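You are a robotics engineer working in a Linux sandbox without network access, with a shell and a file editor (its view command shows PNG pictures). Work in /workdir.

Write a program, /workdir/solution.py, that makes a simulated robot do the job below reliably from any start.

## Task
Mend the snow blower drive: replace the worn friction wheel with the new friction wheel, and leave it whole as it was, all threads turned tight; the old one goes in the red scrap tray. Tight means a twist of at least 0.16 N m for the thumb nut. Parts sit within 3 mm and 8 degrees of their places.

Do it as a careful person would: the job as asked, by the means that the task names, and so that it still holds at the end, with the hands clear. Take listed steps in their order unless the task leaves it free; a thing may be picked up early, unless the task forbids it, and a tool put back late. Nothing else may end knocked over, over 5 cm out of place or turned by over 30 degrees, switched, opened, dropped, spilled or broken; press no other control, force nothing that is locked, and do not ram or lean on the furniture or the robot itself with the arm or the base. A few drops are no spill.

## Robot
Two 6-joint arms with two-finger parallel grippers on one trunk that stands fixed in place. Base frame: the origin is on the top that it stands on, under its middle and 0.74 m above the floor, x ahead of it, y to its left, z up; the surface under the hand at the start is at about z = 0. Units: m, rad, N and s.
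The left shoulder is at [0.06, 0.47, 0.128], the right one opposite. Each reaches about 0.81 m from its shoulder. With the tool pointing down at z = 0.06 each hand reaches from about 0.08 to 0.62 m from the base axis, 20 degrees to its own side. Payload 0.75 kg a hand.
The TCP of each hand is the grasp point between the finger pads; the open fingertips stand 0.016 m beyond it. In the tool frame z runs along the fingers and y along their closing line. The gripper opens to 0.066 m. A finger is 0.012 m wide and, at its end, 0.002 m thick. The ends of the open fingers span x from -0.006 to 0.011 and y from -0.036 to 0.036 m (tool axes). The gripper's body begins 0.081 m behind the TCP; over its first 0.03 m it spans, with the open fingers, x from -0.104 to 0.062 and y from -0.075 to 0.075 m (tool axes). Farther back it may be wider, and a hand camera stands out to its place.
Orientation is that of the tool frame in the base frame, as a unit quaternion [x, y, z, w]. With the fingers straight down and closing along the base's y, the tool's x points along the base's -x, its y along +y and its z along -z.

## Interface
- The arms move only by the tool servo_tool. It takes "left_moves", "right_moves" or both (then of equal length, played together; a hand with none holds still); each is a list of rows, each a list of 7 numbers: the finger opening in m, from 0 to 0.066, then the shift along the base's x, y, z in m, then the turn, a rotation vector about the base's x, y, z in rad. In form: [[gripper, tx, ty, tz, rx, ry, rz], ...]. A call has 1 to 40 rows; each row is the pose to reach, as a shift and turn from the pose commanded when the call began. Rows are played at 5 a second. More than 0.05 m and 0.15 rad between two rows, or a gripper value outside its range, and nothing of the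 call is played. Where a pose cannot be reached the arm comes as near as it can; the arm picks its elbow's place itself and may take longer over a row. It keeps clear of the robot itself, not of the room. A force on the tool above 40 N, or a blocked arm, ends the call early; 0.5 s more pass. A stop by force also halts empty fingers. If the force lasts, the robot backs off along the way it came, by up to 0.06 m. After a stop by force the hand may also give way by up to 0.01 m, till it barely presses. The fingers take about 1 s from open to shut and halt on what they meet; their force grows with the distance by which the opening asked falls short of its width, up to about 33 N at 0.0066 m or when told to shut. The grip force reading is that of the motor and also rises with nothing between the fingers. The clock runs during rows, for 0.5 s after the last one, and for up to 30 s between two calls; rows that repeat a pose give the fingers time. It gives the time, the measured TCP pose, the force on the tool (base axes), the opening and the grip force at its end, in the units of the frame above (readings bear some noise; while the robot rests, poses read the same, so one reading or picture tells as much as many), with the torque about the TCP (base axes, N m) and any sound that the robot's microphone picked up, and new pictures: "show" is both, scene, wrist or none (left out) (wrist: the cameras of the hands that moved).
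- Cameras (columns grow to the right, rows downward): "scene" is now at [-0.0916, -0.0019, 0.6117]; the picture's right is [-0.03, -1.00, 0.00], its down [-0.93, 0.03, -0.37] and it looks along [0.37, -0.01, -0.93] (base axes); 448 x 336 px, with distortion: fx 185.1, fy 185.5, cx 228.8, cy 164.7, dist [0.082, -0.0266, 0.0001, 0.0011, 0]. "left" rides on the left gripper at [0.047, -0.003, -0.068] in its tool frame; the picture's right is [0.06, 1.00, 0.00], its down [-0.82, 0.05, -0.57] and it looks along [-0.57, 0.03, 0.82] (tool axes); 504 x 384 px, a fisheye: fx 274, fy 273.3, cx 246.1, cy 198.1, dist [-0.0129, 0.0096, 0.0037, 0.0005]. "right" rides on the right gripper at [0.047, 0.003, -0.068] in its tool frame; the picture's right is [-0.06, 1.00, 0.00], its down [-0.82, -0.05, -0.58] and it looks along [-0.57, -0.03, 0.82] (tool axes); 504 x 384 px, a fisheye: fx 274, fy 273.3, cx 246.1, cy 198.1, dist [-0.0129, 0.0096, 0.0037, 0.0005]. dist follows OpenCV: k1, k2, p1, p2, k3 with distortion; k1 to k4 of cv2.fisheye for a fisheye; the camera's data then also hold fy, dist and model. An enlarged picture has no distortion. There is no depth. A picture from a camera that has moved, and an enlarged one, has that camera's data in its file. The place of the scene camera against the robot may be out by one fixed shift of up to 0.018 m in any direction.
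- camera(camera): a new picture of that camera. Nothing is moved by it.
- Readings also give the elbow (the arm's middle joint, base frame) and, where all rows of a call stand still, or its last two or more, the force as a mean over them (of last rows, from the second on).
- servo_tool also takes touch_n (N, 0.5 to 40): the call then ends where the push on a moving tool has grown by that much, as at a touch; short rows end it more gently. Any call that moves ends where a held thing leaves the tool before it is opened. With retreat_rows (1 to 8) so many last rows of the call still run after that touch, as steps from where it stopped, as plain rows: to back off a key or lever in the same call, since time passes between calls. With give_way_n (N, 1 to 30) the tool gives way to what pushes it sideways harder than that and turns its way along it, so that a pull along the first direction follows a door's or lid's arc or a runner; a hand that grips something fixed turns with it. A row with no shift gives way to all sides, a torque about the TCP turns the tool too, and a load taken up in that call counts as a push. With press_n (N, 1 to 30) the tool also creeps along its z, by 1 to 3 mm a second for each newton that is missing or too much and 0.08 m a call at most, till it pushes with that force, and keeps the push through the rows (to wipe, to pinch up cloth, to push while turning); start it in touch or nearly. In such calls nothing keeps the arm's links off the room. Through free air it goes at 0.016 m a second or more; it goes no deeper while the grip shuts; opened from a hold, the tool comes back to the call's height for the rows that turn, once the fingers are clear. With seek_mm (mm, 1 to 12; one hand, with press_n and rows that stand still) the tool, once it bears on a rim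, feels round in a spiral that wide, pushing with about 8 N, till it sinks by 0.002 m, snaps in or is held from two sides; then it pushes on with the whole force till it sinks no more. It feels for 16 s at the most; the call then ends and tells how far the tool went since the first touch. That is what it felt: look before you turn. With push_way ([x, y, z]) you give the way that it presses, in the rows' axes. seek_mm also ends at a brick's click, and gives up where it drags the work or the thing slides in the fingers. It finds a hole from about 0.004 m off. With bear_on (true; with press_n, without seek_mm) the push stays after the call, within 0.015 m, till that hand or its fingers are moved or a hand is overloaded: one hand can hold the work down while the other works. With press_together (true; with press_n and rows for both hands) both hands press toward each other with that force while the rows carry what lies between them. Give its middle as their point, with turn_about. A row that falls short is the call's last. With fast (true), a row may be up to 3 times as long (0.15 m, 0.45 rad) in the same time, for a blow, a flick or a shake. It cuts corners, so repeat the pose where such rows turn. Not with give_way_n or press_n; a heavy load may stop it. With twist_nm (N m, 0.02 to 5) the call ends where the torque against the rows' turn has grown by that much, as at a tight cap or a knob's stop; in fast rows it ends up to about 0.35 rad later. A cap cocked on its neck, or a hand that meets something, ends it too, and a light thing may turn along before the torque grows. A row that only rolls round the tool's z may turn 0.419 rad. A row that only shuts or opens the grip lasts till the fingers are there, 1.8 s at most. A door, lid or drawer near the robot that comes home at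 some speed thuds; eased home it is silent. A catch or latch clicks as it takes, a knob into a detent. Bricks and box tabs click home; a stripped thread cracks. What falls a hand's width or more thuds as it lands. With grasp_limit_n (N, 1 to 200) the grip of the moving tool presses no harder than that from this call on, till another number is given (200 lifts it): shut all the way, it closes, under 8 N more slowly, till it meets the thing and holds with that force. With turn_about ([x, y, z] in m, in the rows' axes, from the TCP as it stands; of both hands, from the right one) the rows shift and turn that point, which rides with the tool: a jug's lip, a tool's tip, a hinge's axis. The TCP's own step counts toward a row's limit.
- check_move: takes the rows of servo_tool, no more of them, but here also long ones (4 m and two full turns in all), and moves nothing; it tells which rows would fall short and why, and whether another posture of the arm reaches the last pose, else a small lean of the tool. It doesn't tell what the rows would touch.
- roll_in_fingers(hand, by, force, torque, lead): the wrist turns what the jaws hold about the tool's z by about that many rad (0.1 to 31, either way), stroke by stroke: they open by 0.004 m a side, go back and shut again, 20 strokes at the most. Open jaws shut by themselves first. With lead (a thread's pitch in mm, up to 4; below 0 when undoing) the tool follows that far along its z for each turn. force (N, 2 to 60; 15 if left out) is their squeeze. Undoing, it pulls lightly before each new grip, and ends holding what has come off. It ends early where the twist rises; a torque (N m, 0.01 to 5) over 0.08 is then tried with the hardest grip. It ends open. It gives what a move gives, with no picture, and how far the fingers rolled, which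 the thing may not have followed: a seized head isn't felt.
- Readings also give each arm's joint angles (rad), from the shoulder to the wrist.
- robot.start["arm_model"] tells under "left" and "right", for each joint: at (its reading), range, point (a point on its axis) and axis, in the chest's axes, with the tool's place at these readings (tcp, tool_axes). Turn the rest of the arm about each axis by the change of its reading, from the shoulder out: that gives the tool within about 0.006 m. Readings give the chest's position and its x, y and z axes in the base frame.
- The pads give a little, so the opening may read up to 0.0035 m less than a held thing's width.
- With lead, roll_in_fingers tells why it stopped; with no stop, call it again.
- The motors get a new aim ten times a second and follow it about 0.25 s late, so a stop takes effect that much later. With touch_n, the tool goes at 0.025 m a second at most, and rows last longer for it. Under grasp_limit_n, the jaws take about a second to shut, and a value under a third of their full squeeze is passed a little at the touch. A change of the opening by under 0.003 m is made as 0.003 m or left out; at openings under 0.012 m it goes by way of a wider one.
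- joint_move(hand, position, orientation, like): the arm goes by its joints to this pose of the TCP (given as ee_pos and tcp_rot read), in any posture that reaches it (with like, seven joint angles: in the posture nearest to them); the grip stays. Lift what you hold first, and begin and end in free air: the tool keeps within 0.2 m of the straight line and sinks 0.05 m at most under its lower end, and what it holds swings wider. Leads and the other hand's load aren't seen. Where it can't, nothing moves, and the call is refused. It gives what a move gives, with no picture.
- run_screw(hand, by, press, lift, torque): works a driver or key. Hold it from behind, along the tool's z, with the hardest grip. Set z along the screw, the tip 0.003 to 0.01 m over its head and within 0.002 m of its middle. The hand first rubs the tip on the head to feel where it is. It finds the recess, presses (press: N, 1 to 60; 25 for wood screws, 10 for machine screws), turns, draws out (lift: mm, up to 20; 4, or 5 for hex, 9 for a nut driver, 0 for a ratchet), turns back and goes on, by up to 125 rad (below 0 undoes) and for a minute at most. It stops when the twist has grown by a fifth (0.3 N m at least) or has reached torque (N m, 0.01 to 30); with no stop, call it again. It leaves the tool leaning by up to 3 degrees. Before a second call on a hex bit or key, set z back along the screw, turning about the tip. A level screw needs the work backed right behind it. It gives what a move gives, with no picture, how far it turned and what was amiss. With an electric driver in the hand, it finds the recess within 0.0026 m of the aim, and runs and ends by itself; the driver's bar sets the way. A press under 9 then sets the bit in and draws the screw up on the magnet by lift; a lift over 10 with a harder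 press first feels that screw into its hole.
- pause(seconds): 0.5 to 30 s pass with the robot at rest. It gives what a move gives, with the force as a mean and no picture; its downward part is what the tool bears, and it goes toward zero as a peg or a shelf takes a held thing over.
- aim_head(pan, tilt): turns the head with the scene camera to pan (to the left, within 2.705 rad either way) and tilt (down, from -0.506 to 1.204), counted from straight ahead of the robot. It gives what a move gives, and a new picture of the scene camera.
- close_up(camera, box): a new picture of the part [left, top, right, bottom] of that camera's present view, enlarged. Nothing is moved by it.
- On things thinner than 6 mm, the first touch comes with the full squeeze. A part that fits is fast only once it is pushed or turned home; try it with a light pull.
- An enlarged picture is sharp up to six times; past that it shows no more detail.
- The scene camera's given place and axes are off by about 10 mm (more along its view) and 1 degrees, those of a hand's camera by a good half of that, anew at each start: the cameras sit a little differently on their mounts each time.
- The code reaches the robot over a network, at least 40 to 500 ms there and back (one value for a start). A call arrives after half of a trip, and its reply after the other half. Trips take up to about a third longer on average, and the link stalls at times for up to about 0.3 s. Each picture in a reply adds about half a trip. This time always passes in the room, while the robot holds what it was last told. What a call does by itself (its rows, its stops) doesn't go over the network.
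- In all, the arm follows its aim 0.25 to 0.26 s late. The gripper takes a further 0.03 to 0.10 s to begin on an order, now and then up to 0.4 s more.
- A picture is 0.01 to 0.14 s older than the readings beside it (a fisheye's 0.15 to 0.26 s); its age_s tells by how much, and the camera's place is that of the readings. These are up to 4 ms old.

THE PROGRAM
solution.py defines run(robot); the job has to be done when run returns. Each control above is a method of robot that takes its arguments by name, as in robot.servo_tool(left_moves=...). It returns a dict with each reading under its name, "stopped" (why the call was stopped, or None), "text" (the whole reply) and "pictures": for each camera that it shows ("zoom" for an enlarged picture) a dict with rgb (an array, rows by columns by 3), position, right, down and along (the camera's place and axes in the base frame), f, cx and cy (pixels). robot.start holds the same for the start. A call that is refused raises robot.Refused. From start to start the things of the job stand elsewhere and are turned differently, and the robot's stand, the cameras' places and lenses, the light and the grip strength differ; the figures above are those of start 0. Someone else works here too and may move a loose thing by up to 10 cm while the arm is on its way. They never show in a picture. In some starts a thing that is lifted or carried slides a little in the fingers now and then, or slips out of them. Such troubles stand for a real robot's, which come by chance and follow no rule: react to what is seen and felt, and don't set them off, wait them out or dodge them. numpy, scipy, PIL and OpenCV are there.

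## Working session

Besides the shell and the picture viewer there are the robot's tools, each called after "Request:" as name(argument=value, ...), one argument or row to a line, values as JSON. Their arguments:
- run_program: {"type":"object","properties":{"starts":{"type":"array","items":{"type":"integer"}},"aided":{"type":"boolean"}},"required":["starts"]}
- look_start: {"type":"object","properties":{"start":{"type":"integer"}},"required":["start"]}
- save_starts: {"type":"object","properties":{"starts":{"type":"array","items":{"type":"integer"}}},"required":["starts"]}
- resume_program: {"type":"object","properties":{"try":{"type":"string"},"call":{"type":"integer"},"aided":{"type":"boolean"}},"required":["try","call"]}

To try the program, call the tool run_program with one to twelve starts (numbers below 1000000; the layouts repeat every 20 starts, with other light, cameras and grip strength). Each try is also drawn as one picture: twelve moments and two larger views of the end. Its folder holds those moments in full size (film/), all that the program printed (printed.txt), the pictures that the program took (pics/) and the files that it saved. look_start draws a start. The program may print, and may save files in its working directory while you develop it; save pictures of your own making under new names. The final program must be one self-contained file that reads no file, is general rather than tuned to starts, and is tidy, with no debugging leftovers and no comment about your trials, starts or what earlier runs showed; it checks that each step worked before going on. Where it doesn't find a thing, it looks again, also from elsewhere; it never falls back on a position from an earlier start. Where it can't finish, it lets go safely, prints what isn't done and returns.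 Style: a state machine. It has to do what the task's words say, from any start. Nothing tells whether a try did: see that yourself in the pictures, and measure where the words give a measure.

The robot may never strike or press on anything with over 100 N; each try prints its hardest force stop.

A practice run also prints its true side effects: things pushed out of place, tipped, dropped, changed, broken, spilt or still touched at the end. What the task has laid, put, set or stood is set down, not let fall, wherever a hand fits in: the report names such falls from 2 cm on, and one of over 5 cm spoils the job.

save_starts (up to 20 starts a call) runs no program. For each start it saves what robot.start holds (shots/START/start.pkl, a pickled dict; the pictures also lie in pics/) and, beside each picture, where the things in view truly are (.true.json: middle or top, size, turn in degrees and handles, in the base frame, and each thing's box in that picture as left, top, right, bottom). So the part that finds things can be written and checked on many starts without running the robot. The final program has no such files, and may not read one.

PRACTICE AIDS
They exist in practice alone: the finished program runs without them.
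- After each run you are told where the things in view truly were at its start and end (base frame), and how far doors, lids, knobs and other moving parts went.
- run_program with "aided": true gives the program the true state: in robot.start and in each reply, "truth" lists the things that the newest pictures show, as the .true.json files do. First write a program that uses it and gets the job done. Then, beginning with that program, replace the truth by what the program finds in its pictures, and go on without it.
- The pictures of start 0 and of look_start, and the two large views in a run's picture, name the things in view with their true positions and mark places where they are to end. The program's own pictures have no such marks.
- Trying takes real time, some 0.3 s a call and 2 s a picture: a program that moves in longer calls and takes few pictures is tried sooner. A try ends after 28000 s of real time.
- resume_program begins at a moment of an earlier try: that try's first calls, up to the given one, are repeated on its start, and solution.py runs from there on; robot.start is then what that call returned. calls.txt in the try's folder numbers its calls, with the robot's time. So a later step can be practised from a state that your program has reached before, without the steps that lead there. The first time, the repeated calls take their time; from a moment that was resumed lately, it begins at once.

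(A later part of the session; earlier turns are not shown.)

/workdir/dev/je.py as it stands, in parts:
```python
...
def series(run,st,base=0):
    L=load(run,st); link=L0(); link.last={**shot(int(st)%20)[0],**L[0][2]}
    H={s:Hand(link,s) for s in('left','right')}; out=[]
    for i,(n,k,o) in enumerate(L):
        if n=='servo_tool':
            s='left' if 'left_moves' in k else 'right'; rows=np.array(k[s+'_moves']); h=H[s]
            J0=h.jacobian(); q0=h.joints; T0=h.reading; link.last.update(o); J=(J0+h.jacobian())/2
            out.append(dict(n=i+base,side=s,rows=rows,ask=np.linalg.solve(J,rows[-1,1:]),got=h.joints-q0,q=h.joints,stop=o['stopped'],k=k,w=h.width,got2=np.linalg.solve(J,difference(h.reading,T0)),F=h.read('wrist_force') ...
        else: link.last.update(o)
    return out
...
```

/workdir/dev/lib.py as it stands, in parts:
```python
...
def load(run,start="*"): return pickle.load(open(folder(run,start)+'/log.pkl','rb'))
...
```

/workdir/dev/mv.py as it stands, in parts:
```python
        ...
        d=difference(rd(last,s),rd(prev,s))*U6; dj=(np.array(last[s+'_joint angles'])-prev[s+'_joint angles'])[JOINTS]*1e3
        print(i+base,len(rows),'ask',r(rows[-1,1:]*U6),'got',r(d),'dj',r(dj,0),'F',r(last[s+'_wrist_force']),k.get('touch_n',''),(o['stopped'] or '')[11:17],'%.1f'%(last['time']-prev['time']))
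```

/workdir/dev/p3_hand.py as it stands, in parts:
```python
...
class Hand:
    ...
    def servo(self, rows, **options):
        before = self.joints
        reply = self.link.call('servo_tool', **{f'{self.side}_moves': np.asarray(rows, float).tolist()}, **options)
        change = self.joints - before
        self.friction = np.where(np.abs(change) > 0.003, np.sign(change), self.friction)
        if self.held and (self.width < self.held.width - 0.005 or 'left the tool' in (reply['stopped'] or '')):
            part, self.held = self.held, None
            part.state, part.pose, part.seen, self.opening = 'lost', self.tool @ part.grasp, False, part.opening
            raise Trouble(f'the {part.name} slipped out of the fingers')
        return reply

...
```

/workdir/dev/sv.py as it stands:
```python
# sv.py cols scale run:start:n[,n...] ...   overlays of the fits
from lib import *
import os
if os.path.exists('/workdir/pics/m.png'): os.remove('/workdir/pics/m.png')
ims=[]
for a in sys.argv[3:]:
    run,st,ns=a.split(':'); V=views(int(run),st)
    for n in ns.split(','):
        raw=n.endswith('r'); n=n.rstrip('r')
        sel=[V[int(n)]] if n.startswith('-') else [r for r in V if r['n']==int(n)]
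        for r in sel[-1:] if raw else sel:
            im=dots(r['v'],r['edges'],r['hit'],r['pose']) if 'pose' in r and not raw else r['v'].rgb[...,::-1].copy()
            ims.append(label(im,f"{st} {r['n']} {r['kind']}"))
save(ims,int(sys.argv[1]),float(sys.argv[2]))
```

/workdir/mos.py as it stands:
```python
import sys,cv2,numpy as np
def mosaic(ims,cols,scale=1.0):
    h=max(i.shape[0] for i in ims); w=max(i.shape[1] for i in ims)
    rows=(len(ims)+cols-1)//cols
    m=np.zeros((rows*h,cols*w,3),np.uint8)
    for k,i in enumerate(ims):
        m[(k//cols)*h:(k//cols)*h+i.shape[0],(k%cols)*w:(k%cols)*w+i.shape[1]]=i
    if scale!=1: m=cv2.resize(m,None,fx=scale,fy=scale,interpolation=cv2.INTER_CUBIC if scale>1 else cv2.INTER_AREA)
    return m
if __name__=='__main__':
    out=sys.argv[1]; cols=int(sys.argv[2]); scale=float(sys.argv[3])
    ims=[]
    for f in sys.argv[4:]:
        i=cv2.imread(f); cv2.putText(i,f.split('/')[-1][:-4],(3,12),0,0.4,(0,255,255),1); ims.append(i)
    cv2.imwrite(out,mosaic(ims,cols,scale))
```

```bash
cd /workdir/runs; awk '$1>=740 && $1<=845' 022_start5/notes.txt | cut -c1-200; echo; awk '$1>=449 && $1<=510' 022_start3/notes.txt | cut -c1-200
```

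```text
740 twist 0.06 left 0 F[0.2,-0.9,0.6] T[0.02,0.04,0.06] w35.4   [([0.265, 0.093, 0.073], -130.0, 0)]
740 state === SCREW_NUTS t=1290 wall=460
740 plan thumb nut right lean 0 cost 1.5 hd 50->70 end [0.264,0.007,0.064]
748 see r 1.00 foot:0.00 nut:1.00 post:1.00 x[0.5,-0.0,-1.1,0.0,0.0,0.0] at[338.3,-114.4,-1.1] yaw-61.3 [([0.338, -0.114, 0.017], -123.0, 0)]
750 see r 0.97 foot:0.50 nut:0.97 post:1.00 x[-0.3,-0.8,1.4,-0.2,0.0,-0.0] at[337.5,-114.6,1.4] yaw-61.3 [([0.338, -0.114, 0.017], -123.0, 0)]
755 clasp thumb nut [337.7,-115.1,33.4] F[-1.3,-1.5,0.9] T[0.02,-0.02,-0.01] w25.4   [([0.338, -0.115, 0.017], -123.0, 0)]
757 held r 1.00 foot:0.75 nut:1.00 x[0.1,-0.2,-0.0,-0.1,1.0,0.0] pad[-2.0,-0.2,-1.6] axis[-0.4,-0.1]
761 held r 0.83 foot:0.75 nut:0.83 x[0.3,0.0,-1.1,-0.2,0.3,0.0] pad[-1.7,-0.2,-2.7] axis[-0.7,-0.3]
761 drive r 0.81 nut:0.75 plate:0.56 post:0.00 rim:0.45 stud:0.88 tyre:1.00 x[1.7,1.3,-1.1,-0.7,0.6,-0.4] err[-3.9,-0.0,1.8,2.9,2.9,-2.2] z166 hd71
767 held r 1.00 foot:0.75 nut:1.00 x[0.2,-0.2,0.1,0.1,-0.3,0.0] pad[-1.5,-0.4,-2.6] axis[-0.4,-0.2]
767 drive r 0.66 foot:0.42 hub:1.00 nut:0.64 plate:0.31 post:0.93 rim:0.29 shaft:0.75 stud:0.58 tyre:1.00 x[-0.6,-1.0,1.0,0.1,0.2,0.1] err[-5.7,-1.4,2.8,3.5,2.3,-1.8] z115 hd70
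767 drive r 0.67 foot:0.42 hub:1.00 nut:0.71 plate:0.31 post:0.93 rim:0.27 shaft:0.67 stud:0.50 tyre:1.00 x[-0.5,-1.1,1.0,0.1,0.2,0.2] err[-5.7,-1.4,2.8,3.5,2.3,-1.8] z115 hd70
770 lower [0.2,0.6] [11.1,0.6,-0.7,-0.3] u70.6 F[-1.4,-1.3,0.4] T[0.03,-0.04,0.02] w25.4 row 4 (right hand): TOUCH 
771 lower [0.1,0.6] [11.1,0.8,-0.7,-0.4] u70.6 F[0.5,-0.7,-0.2] T[0.08,-0.02,-0.02] w25.4 row 3 (right hand): TOUCH 
772 lower [-0.6,-1.3] [10.6,0.6,-0.6,-0.3] u70.1 F[-1.0,-2.0,0.5] T[0.05,-0.03,0.03] w25.4 row 3 (right hand): TOUCH 
773 lower [-0.2,-0.3] [10.2,0.8,-0.7,-0.3] u69.7 F[-0.4,-2.0,0.5] T[0.0,0.0,0.03] w25.4 row 4 (right hand): TOUCH 
773 feel underside 69.7 rim 70.0 floor 63.5 [0.0,0.0] 0.0 [([0.265, 0.008, 0.086], -102.0, 1)]
775 held r 1.00 foot:0.75 nut:1.00 x[0.0,-0.0,-0.1,0.1,0.1,-0.0] pad[-1.5,-0.4,-2.7] axis[-0.5,-0.1]
780 held r 0.97 foot:0.75 nut:0.97 x[-0.0,0.0,0.1,0.0,-0.1,-0.0] pad[-1.5,-0.3,-2.6] axis[-0.3,-0.1]
780 drive r 0.69 foot:0.33 hub:1.00 nut:0.71 plate:0.36 post:0.93 rim:0.35 shaft:0.83 stud:0.25 tyre:1.00 x[-0.4,0.0,-0.1,-0.1,-0.1,0.1] err[-5.1,-0.2,1.8,3.4,2.1,-2.1] z114 hd70
780 drive r 0.68 foot:0.33 hub:1.00 nut:0.71 plate:0.35 post:0.93 rim:0.36 shaft:0.83 stud:0.33 tyre:1.00 x[-0.5,0.1,-0.1,-0.2,-0.1,0.0] err[-5.1,-0.2,1.8,3.4,2.1,-2.1] z114 hd70
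783 lower [-0.1,-0.9] [11.0,0.5,0.5,-0.3] u70.5 F[-0.9,-3.0,-0.6] T[0.03,0.03,-0.04] w25.4 row 4 (right hand): TOUCH 
784 lower [0.7,1.4] [10.9,1.0,0.3,-0.4] u70.4 F[0.0,-0.2,1.4] T[0.07,-0.06,-0.02] w25.4 row 4 (right hand): TOUCH 
785 lower [0.5,0.8] [11.0,1.4,0.1,-0.4] u70.5 F[-1.1,-1.8,-1.8] T[0.03,0.0,0.0] w25.4 row 4 (right hand): TOUCH 
786 lower [0.7,1.5] [11.0,1.9,-0.1,-0.4] u70.5 F[-1.5,-3.3,-0.5] T[0.01,-0.02,-0.02] w25.4 row 4 (right hand): TOUCH 
786 feel underside 70.5 rim 70.0 floor 63.5 [1.2,0.0] 0.0 [([0.266, 0.009, 0.087], -102.0, 2)]
788 held r 1.00 foot:0.75 nut:1.00 x[-0.0,0.0,0.0,0.1,-0.1,-0.0] pad[-1.5,-0.3,-2.5] axis[-0.2,-0.0]
793 held r 1.00 foot:0.75 nut:1.00 x[0.0,-0.0,0.0,0.0,0.1,0.0] pad[-1.5,-0.4,-2.5] axis[-0.3,0.0]
793 drive r 0.71 foot:0.50 hub:1.00 nut:0.80 plate:0.36 post:1.00 rim:0.40 shaft:0.79 stud:0.08 tyre:1.00 x[0.1,0.3,0.1,0.1,0.2,-0.1] err[-4.7,-0.3,1.9,3.6,2.2,-2.1] z112 hd70
796 lower [-0.5,0.0] [11.0,0.0,-0.6,0.2] u70.5 F[-0.5,-2.2,-1.0] T[0.04,0.02,0.05] w25.4 row 5 (right hand): TOUCH 
797 lower [-0.5,0.0] [11.1,0.0,-0.6,0.2] u70.6 F[-0.7,-2.8,-1.3] T[0.05,-0.01,0.01] w25.4 row 3 (right hand): TOUCH 
798 lower [0.3,2.3] [10.9,0.7,-0.8,0.3] u70.4 F[-1.1,-1.7,-0.3] T[0.05,-0.01,-0.01] w25.4 row 4 (right hand): TOUCH 
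799 lower [0.2,1.9] [10.9,0.9,-0.9,0.3] u70.4 F[-0.5,-0.9,-0.9] T[0.01,-0.02,0.0] w25.4 row 3 (right hand): TOUCH 
799 feel underside 70.4 rim 70.0 floor 63.5 [0.6,1.0] 0.0 [([0.265, 0.011, 0.087], -101.0, 1)]
801 held r 1.00 foot:0.75 nut:1.00 x[-0.0,-0.0,-0.0,0.1,0.2,0.0] pad[-1.5,-0.4,-2.6] axis[-0.5,0.1]
805 held r 0.97 foot:0.75 nut:0.97 x[0.0,0.1,-0.0,-0.1,0.2,-0.0] pad[-1.5,-0.3,-2.6] axis[-0.7,0.0]
805 drive r 0.71 foot:0.50 hub:1.00 nut:0.67 plate:0.41 post:0.93 rim:0.33 shaft:0.54 stud:0.67 tyre:1.00 x[0.3,-0.5,-0.4,0.1,0.1,0.1] err[-4.8,-0.6,1.8,3.5,2.1,-2.0] z113 hd70
807 lower [1.1,1.3] [11.3,0.1,-0.1,0.0] u70.8 F[0.0,-0.4,-0.1] T[0.04,-0.02,0.01] w25.4 row 5 (right hand): TOUCH 
808 lower [0.5,0.6] [11.1,0.1,-0.1,0.0] u70.6 F[-1.2,-3.0,-0.3] T[0.05,0.0,0.0] w25.4 row 2 (right hand): TOUCH 
809 lower [0.4,0.5] [11.1,0.1,-0.1,0.0] u70.6 F[-0.8,-2.4,-1.9] T[0.02,-0.07,0.01] w25.4 row 3 (right hand): TOUCH 
810 lower [0.3,0.6] [11.1,0.4,-0.2,0.0] u70.6 F[-1.8,-3.7,-1.3] T[-0.01,-0.04,0.02] w25.4 row 4 (right hand): TOUCH 
810 feel underside 70.6 rim 70.0 floor 63.5 [-0.6,1.0] 0.0 [([0.265, 0.01, 0.087], -102.0, 1)]
812 held r 1.00 foot:0.75 nut:1.00 x[-0.1,-0.0,0.1,0.0,-0.5,0.0] pad[-1.6,-0.3,-2.5] axis[-0.2,0.1]
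815 held r 1.00 foot:0.75 nut:1.00 x[0.0,0.0,0.0,-0.1,-0.1,0.0] pad[-1.5,-0.3,-2.5] axis[-0.0,-0.0]
815 drive r 0.72 foot:0.42 hub:1.00 nut:0.93 plate:0.36 post:0.93 rim:0.31 shaft:0.67 tyre:1.00 x[-0.0,0.2,0.4,-0.1,-0.1,0.1] err[-5.0,-0.1,2.2,3.4,2.0,-2.1] z115 hd70
823 lower [0.2,0.6] [10.6,1.2,-0.7,0.1] u70.1 F[-0.1,-0.5,2.6] T[0.01,-0.05,-0.02] w25.4 row 4 (right hand): TOUCH 
824 lower [-0.0,-0.2] [10.9,1.2,-0.7,0.1] u70.4 F[0.1,-2.0,-1.4] T[0.03,-0.07,0.03] w25.4 row 3 (right hand): TOUCH 
825 lower [0.2,0.7] [10.8,1.7,-1.0,0.0] u70.3 F[0.1,-1.3,0.1] T[0.05,0.0,-0.02] w25.4 row 4 (right hand): TOUCH 
826 lower [-0.6,-1.7] [10.9,1.4,-0.8,0.0] u70.4 F[-1.8,-5.0,-0.9] T[0.02,0.0,0.03] w25.4 row 3 (right hand): TOUCH 
826 feel underside 70.4 rim 70.0 floor 63.5 [-1.2,0.0] 0.0 [([0.263, 0.006, 0.087], -101.0, 1)]
828 held r 1.00 foot:0.75 nut:1.00 x[0.0,0.0,-0.1,-0.0,-0.0,-0.0] pad[-1.5,-0.3,-2.5] axis[-0.0,-0.0]
832 held r 1.00 foot:0.67 nut:1.00 x[0.1,-0.1,-0.1,0.1,-0.2,0.0] pad[-1.4,-0.4,-2.6] axis[0.2,0.0]
832 drive r 0.65 foot:0.42 hub:1.00 nut:0.71 plate:0.26 post:1.00 rim:0.26 shaft:0.71 tyre:1.00 x[0.1,-0.2,-0.1,0.1,0.1,-0.1] err[-5.0,-0.3,1.8,3.5,2.1,-2.2] z109 hd70
832 drive r 0.66 foot:0.42 hub:1.00 nut:0.71 plate:0.28 post:0.93 rim:0.24 shaft:0.71 tyre:1.00 x[0.2,-0.3,-0.1,0.1,0.1,-0.0] err[-5.0,-0.3,1.8,3.5,2.1,-2.2] z109 hd70
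838 lower [0.4,-1.2] [7.0,-0.2,-0.0,0.2] u66.5 F[-0.1,-0.9,-2.0] T[0.1,-0.05,0.01] w25.4 row 3 (right hand): TOUCH 
839 lower [1.0,0.0] [6.9,0.2,-0.2,0.1] u66.4 F[-0.6,-2.7,0.7] T[-0.06,-0.02,-0.03] w25.4  
840 lower [0.7,-0.6] [4.9,0.1,-0.1,0.3] u64.4 F[-1.2,-1.6,-1.3] T[0.06,-0.1,0.01] w25.4 row 4 (right hand): TOUCH 
841 lower [0.7,-0.6] [4.9,0.1,-0.1,0.3] u64.4 F[-0.9,-1.6,6.6] T[-0.17,-0.01,-0.02] w25.4  
841 feel underside 64.4 rim 70.0 floor 63.5 [-0.6,-1.0] 0.0 [([0.265, 0.007, 0.08], -101.0, 0)]
843 release thumb nut [264.1,6.4,96.6] F[0.9,0.7,1.6] T[-0.02,-0.01,0.02] w35.4   [([0.265, 0.007, 0.08], -101.0, 0)]
843 state === SCREW_NUTS t=1426 wall=512

449 drive r 1.00 hub:0.88 new:1.00 shaft:0.79 stud:0.86 tyre:1.00 x[-0.4,0.2,-2.1,0.1,-0.0,-0.2] err[0.6,0.2,-2.4,0.5,3.1,-2.0] z164 hd115
449 state === FIT_PLATE t=953 wall=339
449 plan clamp plate right lean 0 cost 2.2 hd 20->111 end [0.341,-0.095,0.053]
456 see r 0.86 plate:0.86 x[-0.5,-0.5,0.4,0.4,0.3,-0.0] at[525.7,-310.6,0.4] yaw-89.6 [([0.524, -0.312, 0.008], 179.0, 0)]
456 holes r 0.86 hole:1.00 plate:0.86 x[-0.0,0.1,0.0,-0.2,-0.1,0.0] at[525.8,-310.5,0.4] yaw-89.6 [([0.524, -0.312, 0.008], 179.0, 0)]
456 plan clamp plate right lean 0 cost 2.2 hd 20->110 end [0.341,-0.095,0.053]
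458 see r 0.91 plate:0.91 x[0.2,0.1,-0.2,0.1,0.2,-0.0] at[525.6,-311.0,-0.2] yaw-89.6 [([0.524, -0.312, 0.008], 179.0, 0)]
458 holes r 0.92 hole:1.00 plate:0.92 x[-0.0,0.1,0.0,-0.4,0.0,-0.0] at[525.7,-311.0,-0.2] yaw-89.6 [([0.524, -0.312, 0.008], 179.0, 0)]
460 see r 0.79 plate:0.79 x[-0.5,-0.5,0.2,0.4,0.2,-0.0] at[525.6,-310.7,0.2] yaw-89.6 [([0.524, -0.312, 0.008], 179.0, 0)]
460 holes r 0.79 hole:1.00 plate:0.79 x[-0.1,0.0,-0.0,-0.2,-0.2,0.2] at[525.6,-310.6,0.2] yaw-89.5 [([0.524, -0.312, 0.008], 179.0, 0)]
466 clasp clamp plate [526.2,-309.9,19.4] F[0.4,-0.5,5.8] T[-0.05,0.18,0.03] w51.4   [([0.524, -0.312, 0.008], 179.0, 0)]
469 held r 0.92 hole:0.97 plate:0.92 x[-0.6,0.0,0.2,0.5,-0.2,-0.1] pad[-1.2,0.1,-0.8] axis[-0.1,0.5]
474 held r 0.92 hole:0.78 plate:0.92 x[0.3,0.5,0.0,0.6,-0.4,0.1] pad[-0.9,0.5,-0.8] axis[0.3,1.1]
482 held r 0.89 hole:0.97 plate:0.89 x[0.0,0.0,0.1,0.1,0.0,-0.0] pad[-0.9,0.6,-0.7] axis[0.3,1.2]
488 lower [-0.9,-1.1] [20.0,0.6,-0.6,-0.3] u69.0 F[-0.8,-1.7,-2.1] T[0.01,-0.01,0.01] w51.4 row 5 (right hand): TOUCH 
489 lower [0.0,0.9] [18.9,0.9,-0.9,-0.3] u67.9 F[-0.4,-0.6,-3.0] T[0.04,-0.03,0.0] w51.4 row 4 (right hand): TOUCH 
489 feel underside 67.9 rim 74.0 floor 53.0 [0.0,0.0] 0.0 [([0.34, -0.099, 0.077], -90.0, 1)]
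491 held r 0.94 hole:0.97 plate:0.94 x[-0.0,-0.0,-0.1,-0.1,0.1,-0.0] pad[-0.9,0.5,-0.8] axis[0.2,1.1]
500 held r 0.83 hole:0.99 plate:0.83 x[0.0,-0.0,-0.1,0.0,-0.0,0.0] pad[-0.9,0.5,-0.9] axis[0.3,1.2]
505 lower [-0.2,0.6] [3.7,1.2,-0.9,-0.1] u52.7 F[-0.7,-1.3,-0.8] T[0.0,0.07,-0.03] w51.4 row 9 (right hand): TOUCH 
506 lower [-0.2,0.5] [3.6,1.2,-0.9,-0.1] u52.6 F[-0.8,0.0,1.6] T[-0.05,0.25,0.0] w51.4 row 4 (right hand): TOUCH 
506 feel underside 52.6 rim 74.0 floor 53.0 [0.0,0.0] 0.0 [([0.341, -0.1, 0.062], -90.0, 1)]
508 release clamp plate [341.3,-94.7,72.0] F[0.2,0.8,0.0] T[0.0,0.01,0.03] w65.5   [([0.34, -0.101, 0.061], -90.0, 0)]
510 drive r 0.96 hub:1.00 plate:0.91 rim:0.69 shaft:0.75 stud:0.83 tyre:1.00 x[0.1,0.3,-2.4,-0.2,0.0,-0.2] err[0.6,0.2,-2.4,0.5,3.1,-2.0] z164 hd110
510 state === SCREW_NUTS t=1061 wall=377
510 plan thumb nut right lean 0 cost 2.2 hd 30->140 end [0.391,-0.094,0.064]
```

```bash
cd /workdir/runs; for s in 0 3 5 8; do echo "--- $s"; awk '/PUSH_BEARING/{f=1} f' 022_start$s/notes.txt | grep -E " (lower|feel|press|trouble|release|state) " | cut -c1-200 | head -14; done; grep -h -E "twist" 022_start{0,3,5,8}/notes.txt | cut -c1-30,90-200 | head -0; tail -5 022_start1/notes.txt | cut -c1-250
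```

```text
--- 0
777 state === PUSH_BEARING t=1624 wall=532
806 lower [-1.1,-1.5] [13.9,0.6,-0.7,0.1] u118.8 F[-1.3,-0.8,-1.1] T[0.05,-0.04,-0.03] w39.1 row 3 (right hand): TOUCH 
807 lower [-0.8,-1.3] [13.7,0.6,-0.7,0.1] u118.6 F[-2.1,-1.7,-0.9] T[0.06,-0.02,-0.04] w39.1 row 3 (right hand): TOUCH 
808 lower [-0.4,-0.7] [9.1,0.5,-0.7,-0.0] u114.0 F[0.9,-0.7,-0.8] T[0.05,-0.01,0.01] w39.1 row 4 (right hand): TOUCH 
809 lower [-0.6,-0.6] [6.2,0.6,-0.9,-0.0] u111.1 F[-1.5,-2.1,2.1] T[-0.06,0.11,-0.03] w39.1  
810 lower [-0.6,-0.2] [3.0,0.6,-0.9,-0.0] u107.9 F[0.2,0.3,2.3] T[-0.02,0.06,0.03] w39.1 row 4 (right hand): TOUCH 
811 lower [-0.6,-0.2] [2.9,0.7,-0.8,-0.0] u107.8 F[-0.5,-1.6,8.1] T[-0.17,0.17,0.01] w39.1  
811 feel underside 107.8 rim 119.5 floor 109.0 [0.0,0.0] 0.0 [([0.29, -0.1, 0.112], -91.0, 1)]
812 press u107.4 F[-0.5,0.2,0.7] T[0.03,-0.04,0.0] w39.1 row 5 (right hand): TOUCH  [([0.29, -0.1, 0.112], -92.0, 0)]
813 press u107.2 F[0.2,0.5,1.7] T[0.04,0.0,-0.03] w39.1 row 7 (right hand): TOUCH  [([0.29, -0.1, 0.112], -92.0, 1)]
817 press u103.8 F[-1.0,-1.0,3.6] T[0.09,-0.02,-0.03] w39.1   [([0.29, -0.1, 0.112], -92.0, 1)]
820 press u84.5 F[0.5,2.7,3.1] T[0.05,-0.09,0.0] w34.4   [([0.29, -0.1, 0.112], -92.0, 1)]
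821 trouble the bearing slipped out of the fingers
821 trouble [('new frict', [0.29, -0.1, 0.062], 0), ('clamp pla', [0.29, -0.1, 0.061], 0), ('thumb nut', [0.34, -0.1, 0.073], 0), ('thumb nut', [0.265, -0.057, 0.073], 0), ('thumb nut', [0.265, -0.143
--- 3
811 state === PUSH_BEARING t=1745 wall=574
841 lower [0.0,0.6] [4.7,0.6,-0.2,0.3] u109.7 F[0.3,1.5,1.6] T[-0.02,0.03,0.01] w38.8  
842 lower [0.4,0.9] [3.8,0.6,-0.3,0.4] u108.8 F[0.3,1.0,2.8] T[-0.01,0.03,0.02] w38.8 row 3 (right hand): TOUCH 
842 feel underside 108.8 rim 119.5 floor 109.0 [0.0,0.0] 0.0 [([0.34, -0.1, 0.113], -89.0, 2)]
843 press u108.3 F[-1.2,-0.7,2.7] T[-0.01,0.03,0.02] w38.8 row 5 (right hand): TOUCH  [([0.34, -0.1, 0.112], -89.0, 1)]
847 press u108.2 F[-0.7,-1.9,4.0] T[0.06,-0.08,0.02] w38.8   [([0.34, -0.1, 0.112], -89.0, 1)]
851 press u103.2 F[-0.8,-1.5,5.5] T[0.07,-0.05,-0.02] w38.8   [([0.34, -0.1, 0.112], -89.0, 1)]
852 trouble the bearing slipped out of the fingers
852 trouble [('new frict', [0.34, -0.1, 0.062], 0), ('clamp pla', [0.34, -0.101, 0.061], 0), ('thumb nut', [0.39, -0.1, 0.073], 0), ('thumb nut', [0.315, -0.057, 0.073], 0), ('thumb nut', [0.315, -0.1
852 state === RECOVER t=1818 wall=599
856 state === PUSH_BEARING t=1825 wall=601
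884 lower [-0.0,0.7] [3.7,1.1,-0.2,-0.1] u108.6 F[0.2,-0.1,1.2] T[-0.05,0.0,0.02] w38.8  
885 lower [0.1,0.8] [3.2,1.2,-0.4,-0.0] u108.1 F[-1.6,0.8,3.5] T[0.0,-0.01,-0.01] w38.8 row 3 (right hand): TOUCH 
885 feel underside 108.1 rim 119.5 floor 109.0 [0.0,0.0] 0.0 [([0.34, -0.1, 0.113], -90.0, 2)]
--- 5
906 state === PUSH_BEARING t=1564 wall=552
937 lower [-0.1,0.6] [5.1,0.2,0.1,-0.8] u110.1 F[0.5,-1.1,1.4] T[0.07,0.01,-0.01] w38.9  
938 lower [-0.1,0.7] [3.5,0.2,0.1,-0.8] u108.5 F[0.5,-0.2,0.4] T[-0.01,0.0,0.0] w38.9 row 4 (left hand): TOUCH 
939 lower [-0.1,0.7] [3.5,0.1,0.0,-0.8] u108.5 F[-0.8,-0.5,2.0] T[0.06,-0.02,0.02] w38.9 row 4 (left hand): TOUCH 
939 feel underside 108.5 rim 119.5 floor 109.0 [0.0,0.0] 0.0 [([0.29, 0.05, 0.113], -91.0, 1)]
940 press u108.5 F[-0.4,0.2,-2.4] T[-0.05,-0.06,0.0] w38.9 row 5 (left hand): TOUCH  [([0.29, 0.05, 0.112], -91.0, 0)]
941 press u108.3 F[0.1,-1.3,1.9] T[0.01,0.0,0.02] w38.9 row 7 (left hand): TOUCH  [([0.29, 0.05, 0.112], -91.0, 0)]
945 press u106.3 F[-1.3,2.1,3.7] T[-0.09,-0.04,0.0] w38.9   [([0.29, 0.05, 0.112], -90.0, 1)]
947 press u84.5 F[0.9,-1.8,6.0] T[0.03,-0.04,0.04] w34.0   [([0.29, 0.05, 0.112], -90.0, 0)]
948 trouble the bearing slipped out of the fingers
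948 trouble [('new frict', [0.29, 0.05, 0.062], 0), ('clamp pla', [0.291, 0.05, 0.061], 0), ('thumb nut', [0.34, 0.05, 0.073], 0), ('thumb nut', [0.265, 0.093, 0.073], 0), ('thumb nut', [0.265, 0.007,
948 state === RECOVER t=1628 wall=578
953 state === PUSH_BEARING t=1634 wall=582
978 lower [0.1,-0.5] [6.3,-1.2,-0.5,-0.3] u111.2 F[-0.3,-0.5,1.0] T[0.05,0.01,0.01] w38.9  ['stops so far: 1, the hardest at 40 N']
--- 8
804 state === PUSH_BEARING t=1529 wall=529
835 lower [0.1,0.6] [2.7,0.9,0.0,-0.4] u107.7 F[-0.5,0.0,2.4] T[-0.12,0.04,-0.03] w38.9 row 6 (right hand): TOUCH 
836 lower [0.0,0.6] [2.7,1.1,-0.1,-0.4] u107.7 F[-0.4,0.1,3.4] T[0.0,0.03,0.02] w38.9 row 3 (right hand): TOUCH 
836 feel underside 107.7 rim 119.5 floor 109.0 [0.0,0.0] 0.0 [([0.19, -0.05, 0.112], -100.0, 1)]
837 press u107.5 F[-1.1,-0.7,-1.8] T[0.05,0.0,0.0] w38.9 row 5 (right hand): TOUCH  [([0.19, -0.05, 0.112], -100.0, 0)]
838 press u107.4 F[-0.7,-1.1,-1.0] T[0.04,-0.03,0.01] w38.9 row 7 (right hand): TOUCH  [([0.19, -0.05, 0.113], -100.0, 0)]
842 press u103.2 F[-0.5,-1.0,4.1] T[0.12,-0.03,-0.03] w38.9   [([0.19, -0.05, 0.112], -100.0, 1)]
845 press u88.1 F[1.4,4.6,4.7] T[0.07,-0.07,-0.01] w35.0   [([0.19, -0.05, 0.111], -99.0, 0)]
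847 release bearing [191.2,-49.0,101.2] F[0.1,0.9,0.5] T[0.0,-0.02,0.01] w57.1   [([0.19, -0.05, 0.111], -99.0, 0)]
849 state === INSPECT t=1598 wall=553
493 state === RECOVER t=923 wall=338
494 state === SCREW_NUTS t=924 wall=338
494 trouble no hand can move the thumb nut
494 trouble [('new frict', [0.289, 0.0, 0.062], 0), ('clamp pla', [0.29, 0.0, 0.061], 0), ('thumb nut', [0.388, -0.162, 0.017], 0), ('thumb nut', [0.322, 0.429, 0.017], 0), ('thumb nut', [0.359, -0.226, 0.017], 0), ('ball bear', [0.313, -0.169, 0.006
494 state === GIVE_UP t=924 wall=338
```

```bash
cd /workdir/dev; python3 sv.py 2 1.6 22:5:761,767,767r,832r
```

```text
(no output)
```

View /workdir/pics/m.png

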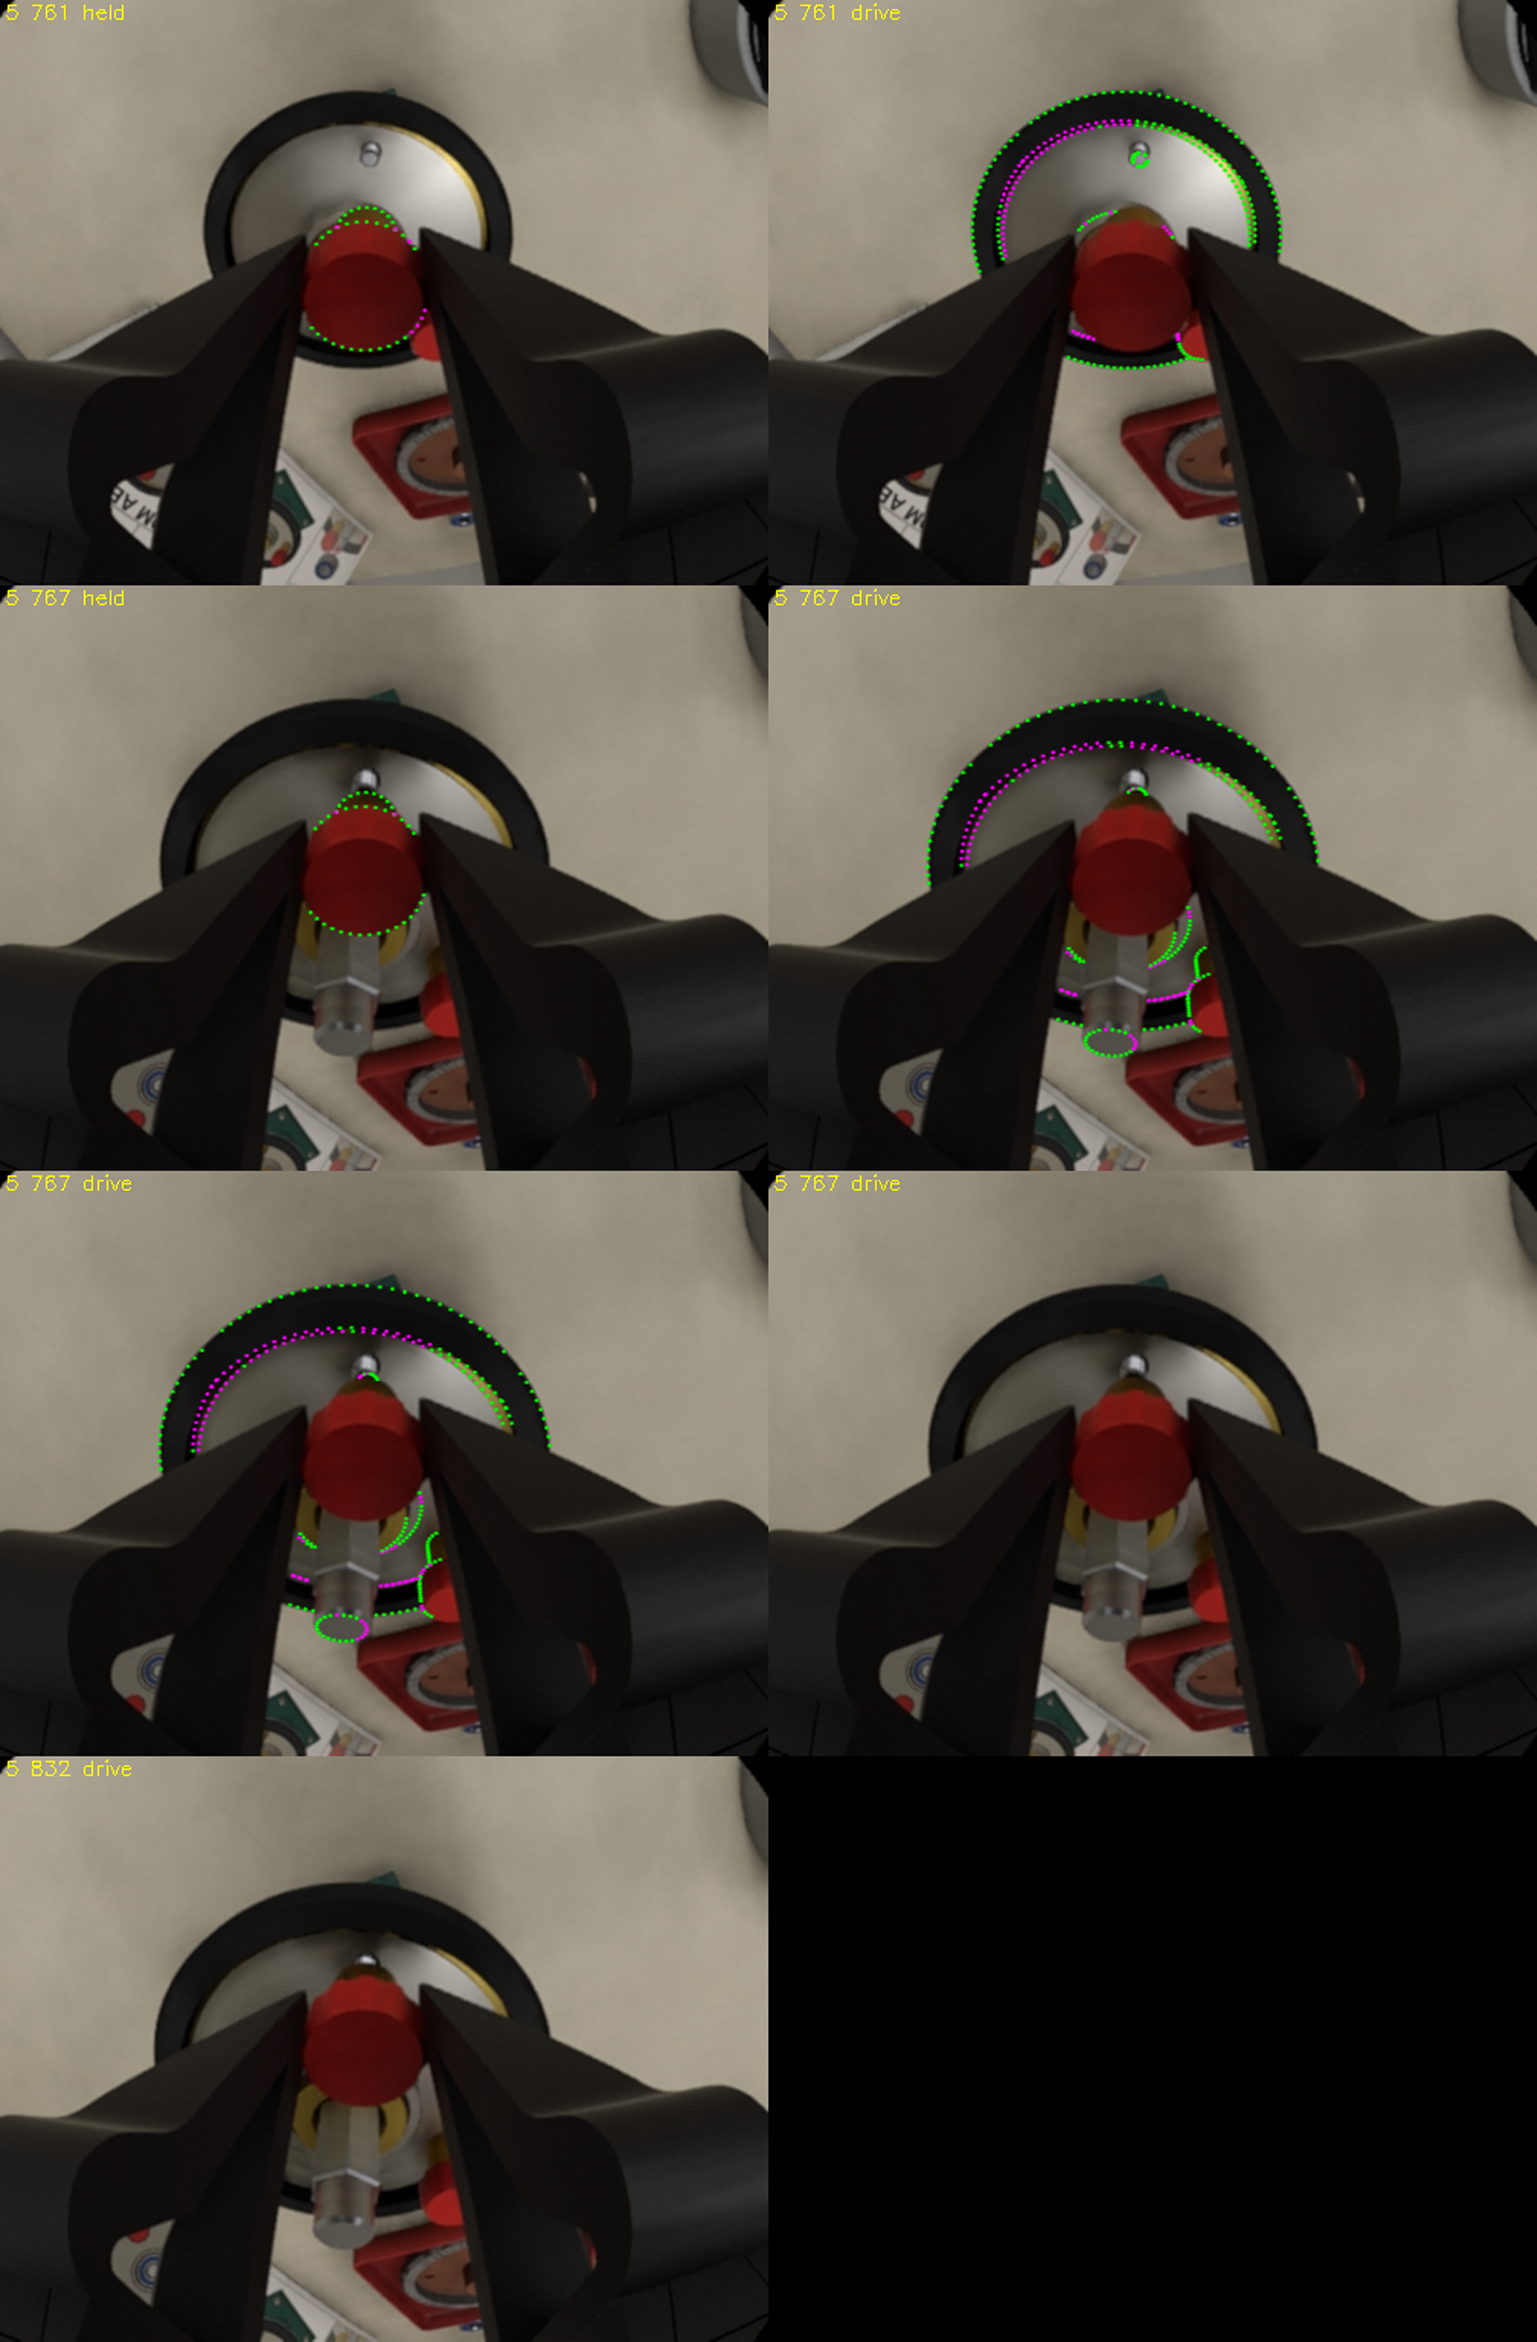

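```bash
cd /workdir/dev; python3 - <<'E'
from lib import *
for run,st in ((22,8),(15,0),(7,'*')):
    try: L=load(run,st)
    except Exception as e: print(run,e); continue
    for i,(name,args,o) in enumerate(L):
        t=o.get('text','')
        if 'left the tool' in t or o.get('heard'):
            print(run,st,i,name,repr(o.get('heard')),o.get('stopped'))
            if 'left the tool' in t:
                for n2,a2,o2 in L[i-3:i+2]:
                    s='left' if 'left_moves' in a2 else 'right'
                    print('    ',n2,o2.get('time'),o2.get(s+'_ee_pos'),o2.get(s+'_width'),o2.get(s+'_wrist_force'),len(a2.get(s+'_moves',[])),o2.get('heard'))
E
cat devtools.py; grep -n "trouble" ../runs/022_start8/notes.txt | cut -c1-400; sed -n 1,30p ../runs/022_start8/printed.txt | cut -c1-300
```

```text
22 8 44 servo_tool 'pop' None
22 8 365 servo_tool None stopped in row 12 (left hand): the held thing left the tool; the commanded pose is now the measured one
     servo_tool 702.4 [0.1874, -0.0561, 0.0752] 0.0571 [0.9, -2.6, 0.1] 4 None
     servo_tool 704.0 [0.1874, -0.056, 0.0724] 0.0396 [0.8, -3.0, -0.1] 2 None
     servo_tool 705.9 [0.1875, -0.0566, 0.0991] 0.0396 [-0.4, 1.9, -4.9] 6 None
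     servo_tool 709.4 [0.1874, -0.0615, 0.179] 0.0 [-1.7, 3.9, -2.4] 12 None
     servo_tool 711.3 [0.1878, -0.0631, 0.1788] 0.0568 [1.0, -3.4, 1.1] 2 None
22 8 843 servo_tool 'snap' None
15 0 40 servo_tool 'pop' None
15 0 329 servo_tool None stopped in row 6 (left hand): the held thing left the tool; the commanded pose is now the measured one
     servo_tool 710.9 [0.2857, -0.0974, 0.0703] 0.0571 [-0.3, 0.9, -0.7] 5 None
     servo_tool 712.8 [0.2867, -0.0991, 0.0725] 0.0571 [-0.7, 0.1, -1.2] 5 None
     servo_tool 714.5 [0.2878, -0.0993, 0.0728] 0.0396 [0.3, 1.3, 0.6] 2 None
     servo_tool 716.9 [0.2888, -0.1022, 0.0986] 0.0207 [-2.1, 0.6, -0.7] 6 None
7 * 14 servo_tool 'pop' None
7 * 15 servo_tool None stopped in row 6 (right hand): the held thing left the tool; the commanded pose is now the measured one
     servo_tool 16.8 [0.289, -0.0992, 0.1222] 0.0661 [-0.2, 0.7, 1.0] 5 None
     servo_tool 18.5 [0.2895, -0.099, 0.1218] 0.0389 [1.2, -1.0, 3.6] 2 None
     servo_tool 20.6 [0.2872, -0.1016, 0.1422] 0.0389 [0.7, -0.3, -2.5] 6 pop
     servo_tool 23.2 [0.3539, -0.2344, 0.1587] 0.0 [-0.8, 0.4, 0.1] 8 None
     servo_tool 25.3 [0.3683, -0.2698, 0.0363] 0.0 [0.7, 1.2, -0.3] 6 None
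import pickle, time, glob, sys, numpy as np, cv2
np.set_printoptions(precision=4,suppress=True,linewidth=170)
class Rec:
    def __init__(s,robot):
        s.r=robot; s.log=[('start',{},robot.start)]; s.start=robot.start; s.Refused=robot.Refused; s.n=0
    def __getattr__(s,n):
        if n.startswith('__'): raise AttributeError(n)
        def f(**k):
            t=time.time(); o=getattr(s.r,n)(**k); o['wall']=time.time()-t
            s.log.append((n,k,o)); s.n+=1
            return o
        return f
    def save(s): pickle.dump(s.log,open('log.pkl','wb'))
def extra(o):
    keys=('time','left_','right_','chest','head pan','right joints allow','left joints allow')
    return [l for l in o['text'].split('\n') if not l.startswith(keys)]
def overlay(S,view,shape,T,others=(),fit=None):
    im=view.rgb[...,::-1].copy(); e=S['seen_edges'](view,shape,T,others)
    hit=np.ones(len(e),bool)
    if fit is not None: e,hit=fit.edges,fit.hit
    for u,h in zip(view.project(S['carry'](T,e['at'])),hit): cv2.circle(im,tuple(np.round(u*16).astype(int)),11,(0,255,0) if h else (255,0,255),-1,cv2.LINE_AA,4)
    return im
162:365 trouble the worn wheel slipped out of the fingers
163:365 trouble [('new frict', [0.335, -0.183, 0.012], 0), ('clamp pla', [0.309, -0.426, 0.008], 0), ('thumb nut', [0.233, -0.266, 0.017], 0), ('thumb nut', [0.292, -0.308, 0.017], 0), ('thumb nut', [0.368, -0.306, 0.017], 0), ('ball bear', [0.175, -0.219, 0.006], 0), ('worn fric', [0.19, -0.051, 0.062], 0)]
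While trying to put the worn wheel in the scrap tray: the worn wheel slipped out of the fingers.
    365 servo:588 < move:619 < rise:643 < lift_off:1177 < take:1258 < scrap_wheel:1511 < run:1461 F[-1.7,3.9,-2.4] T[0.0,-0.01,-0.01] w0.0 row 12 (left hand): the held thing left the tool 
0:SURVEY 29:PULL_BEARIN 61:UNDO_NUTS 145:UNDO_NUTS 233:UNDO_NUTS 309:UNDO_NUTS 309:LIFT_PLATE 344:SCRAP_WHEEL 365:RECOVER 369:SCRAP_WHEEL 408:SCRAP_WHEEL 408:FIT_WHEEL 464:FIT_PLATE 504:SCREW_NUTS 539:SCREW_NUTS 604:SCREW_NUTS 638:SCREW_NUTS 710:SCREW_NUTS 745:SCREW_NUTS 804:SCREW_NUTS 804:PUSH_BEAR
```

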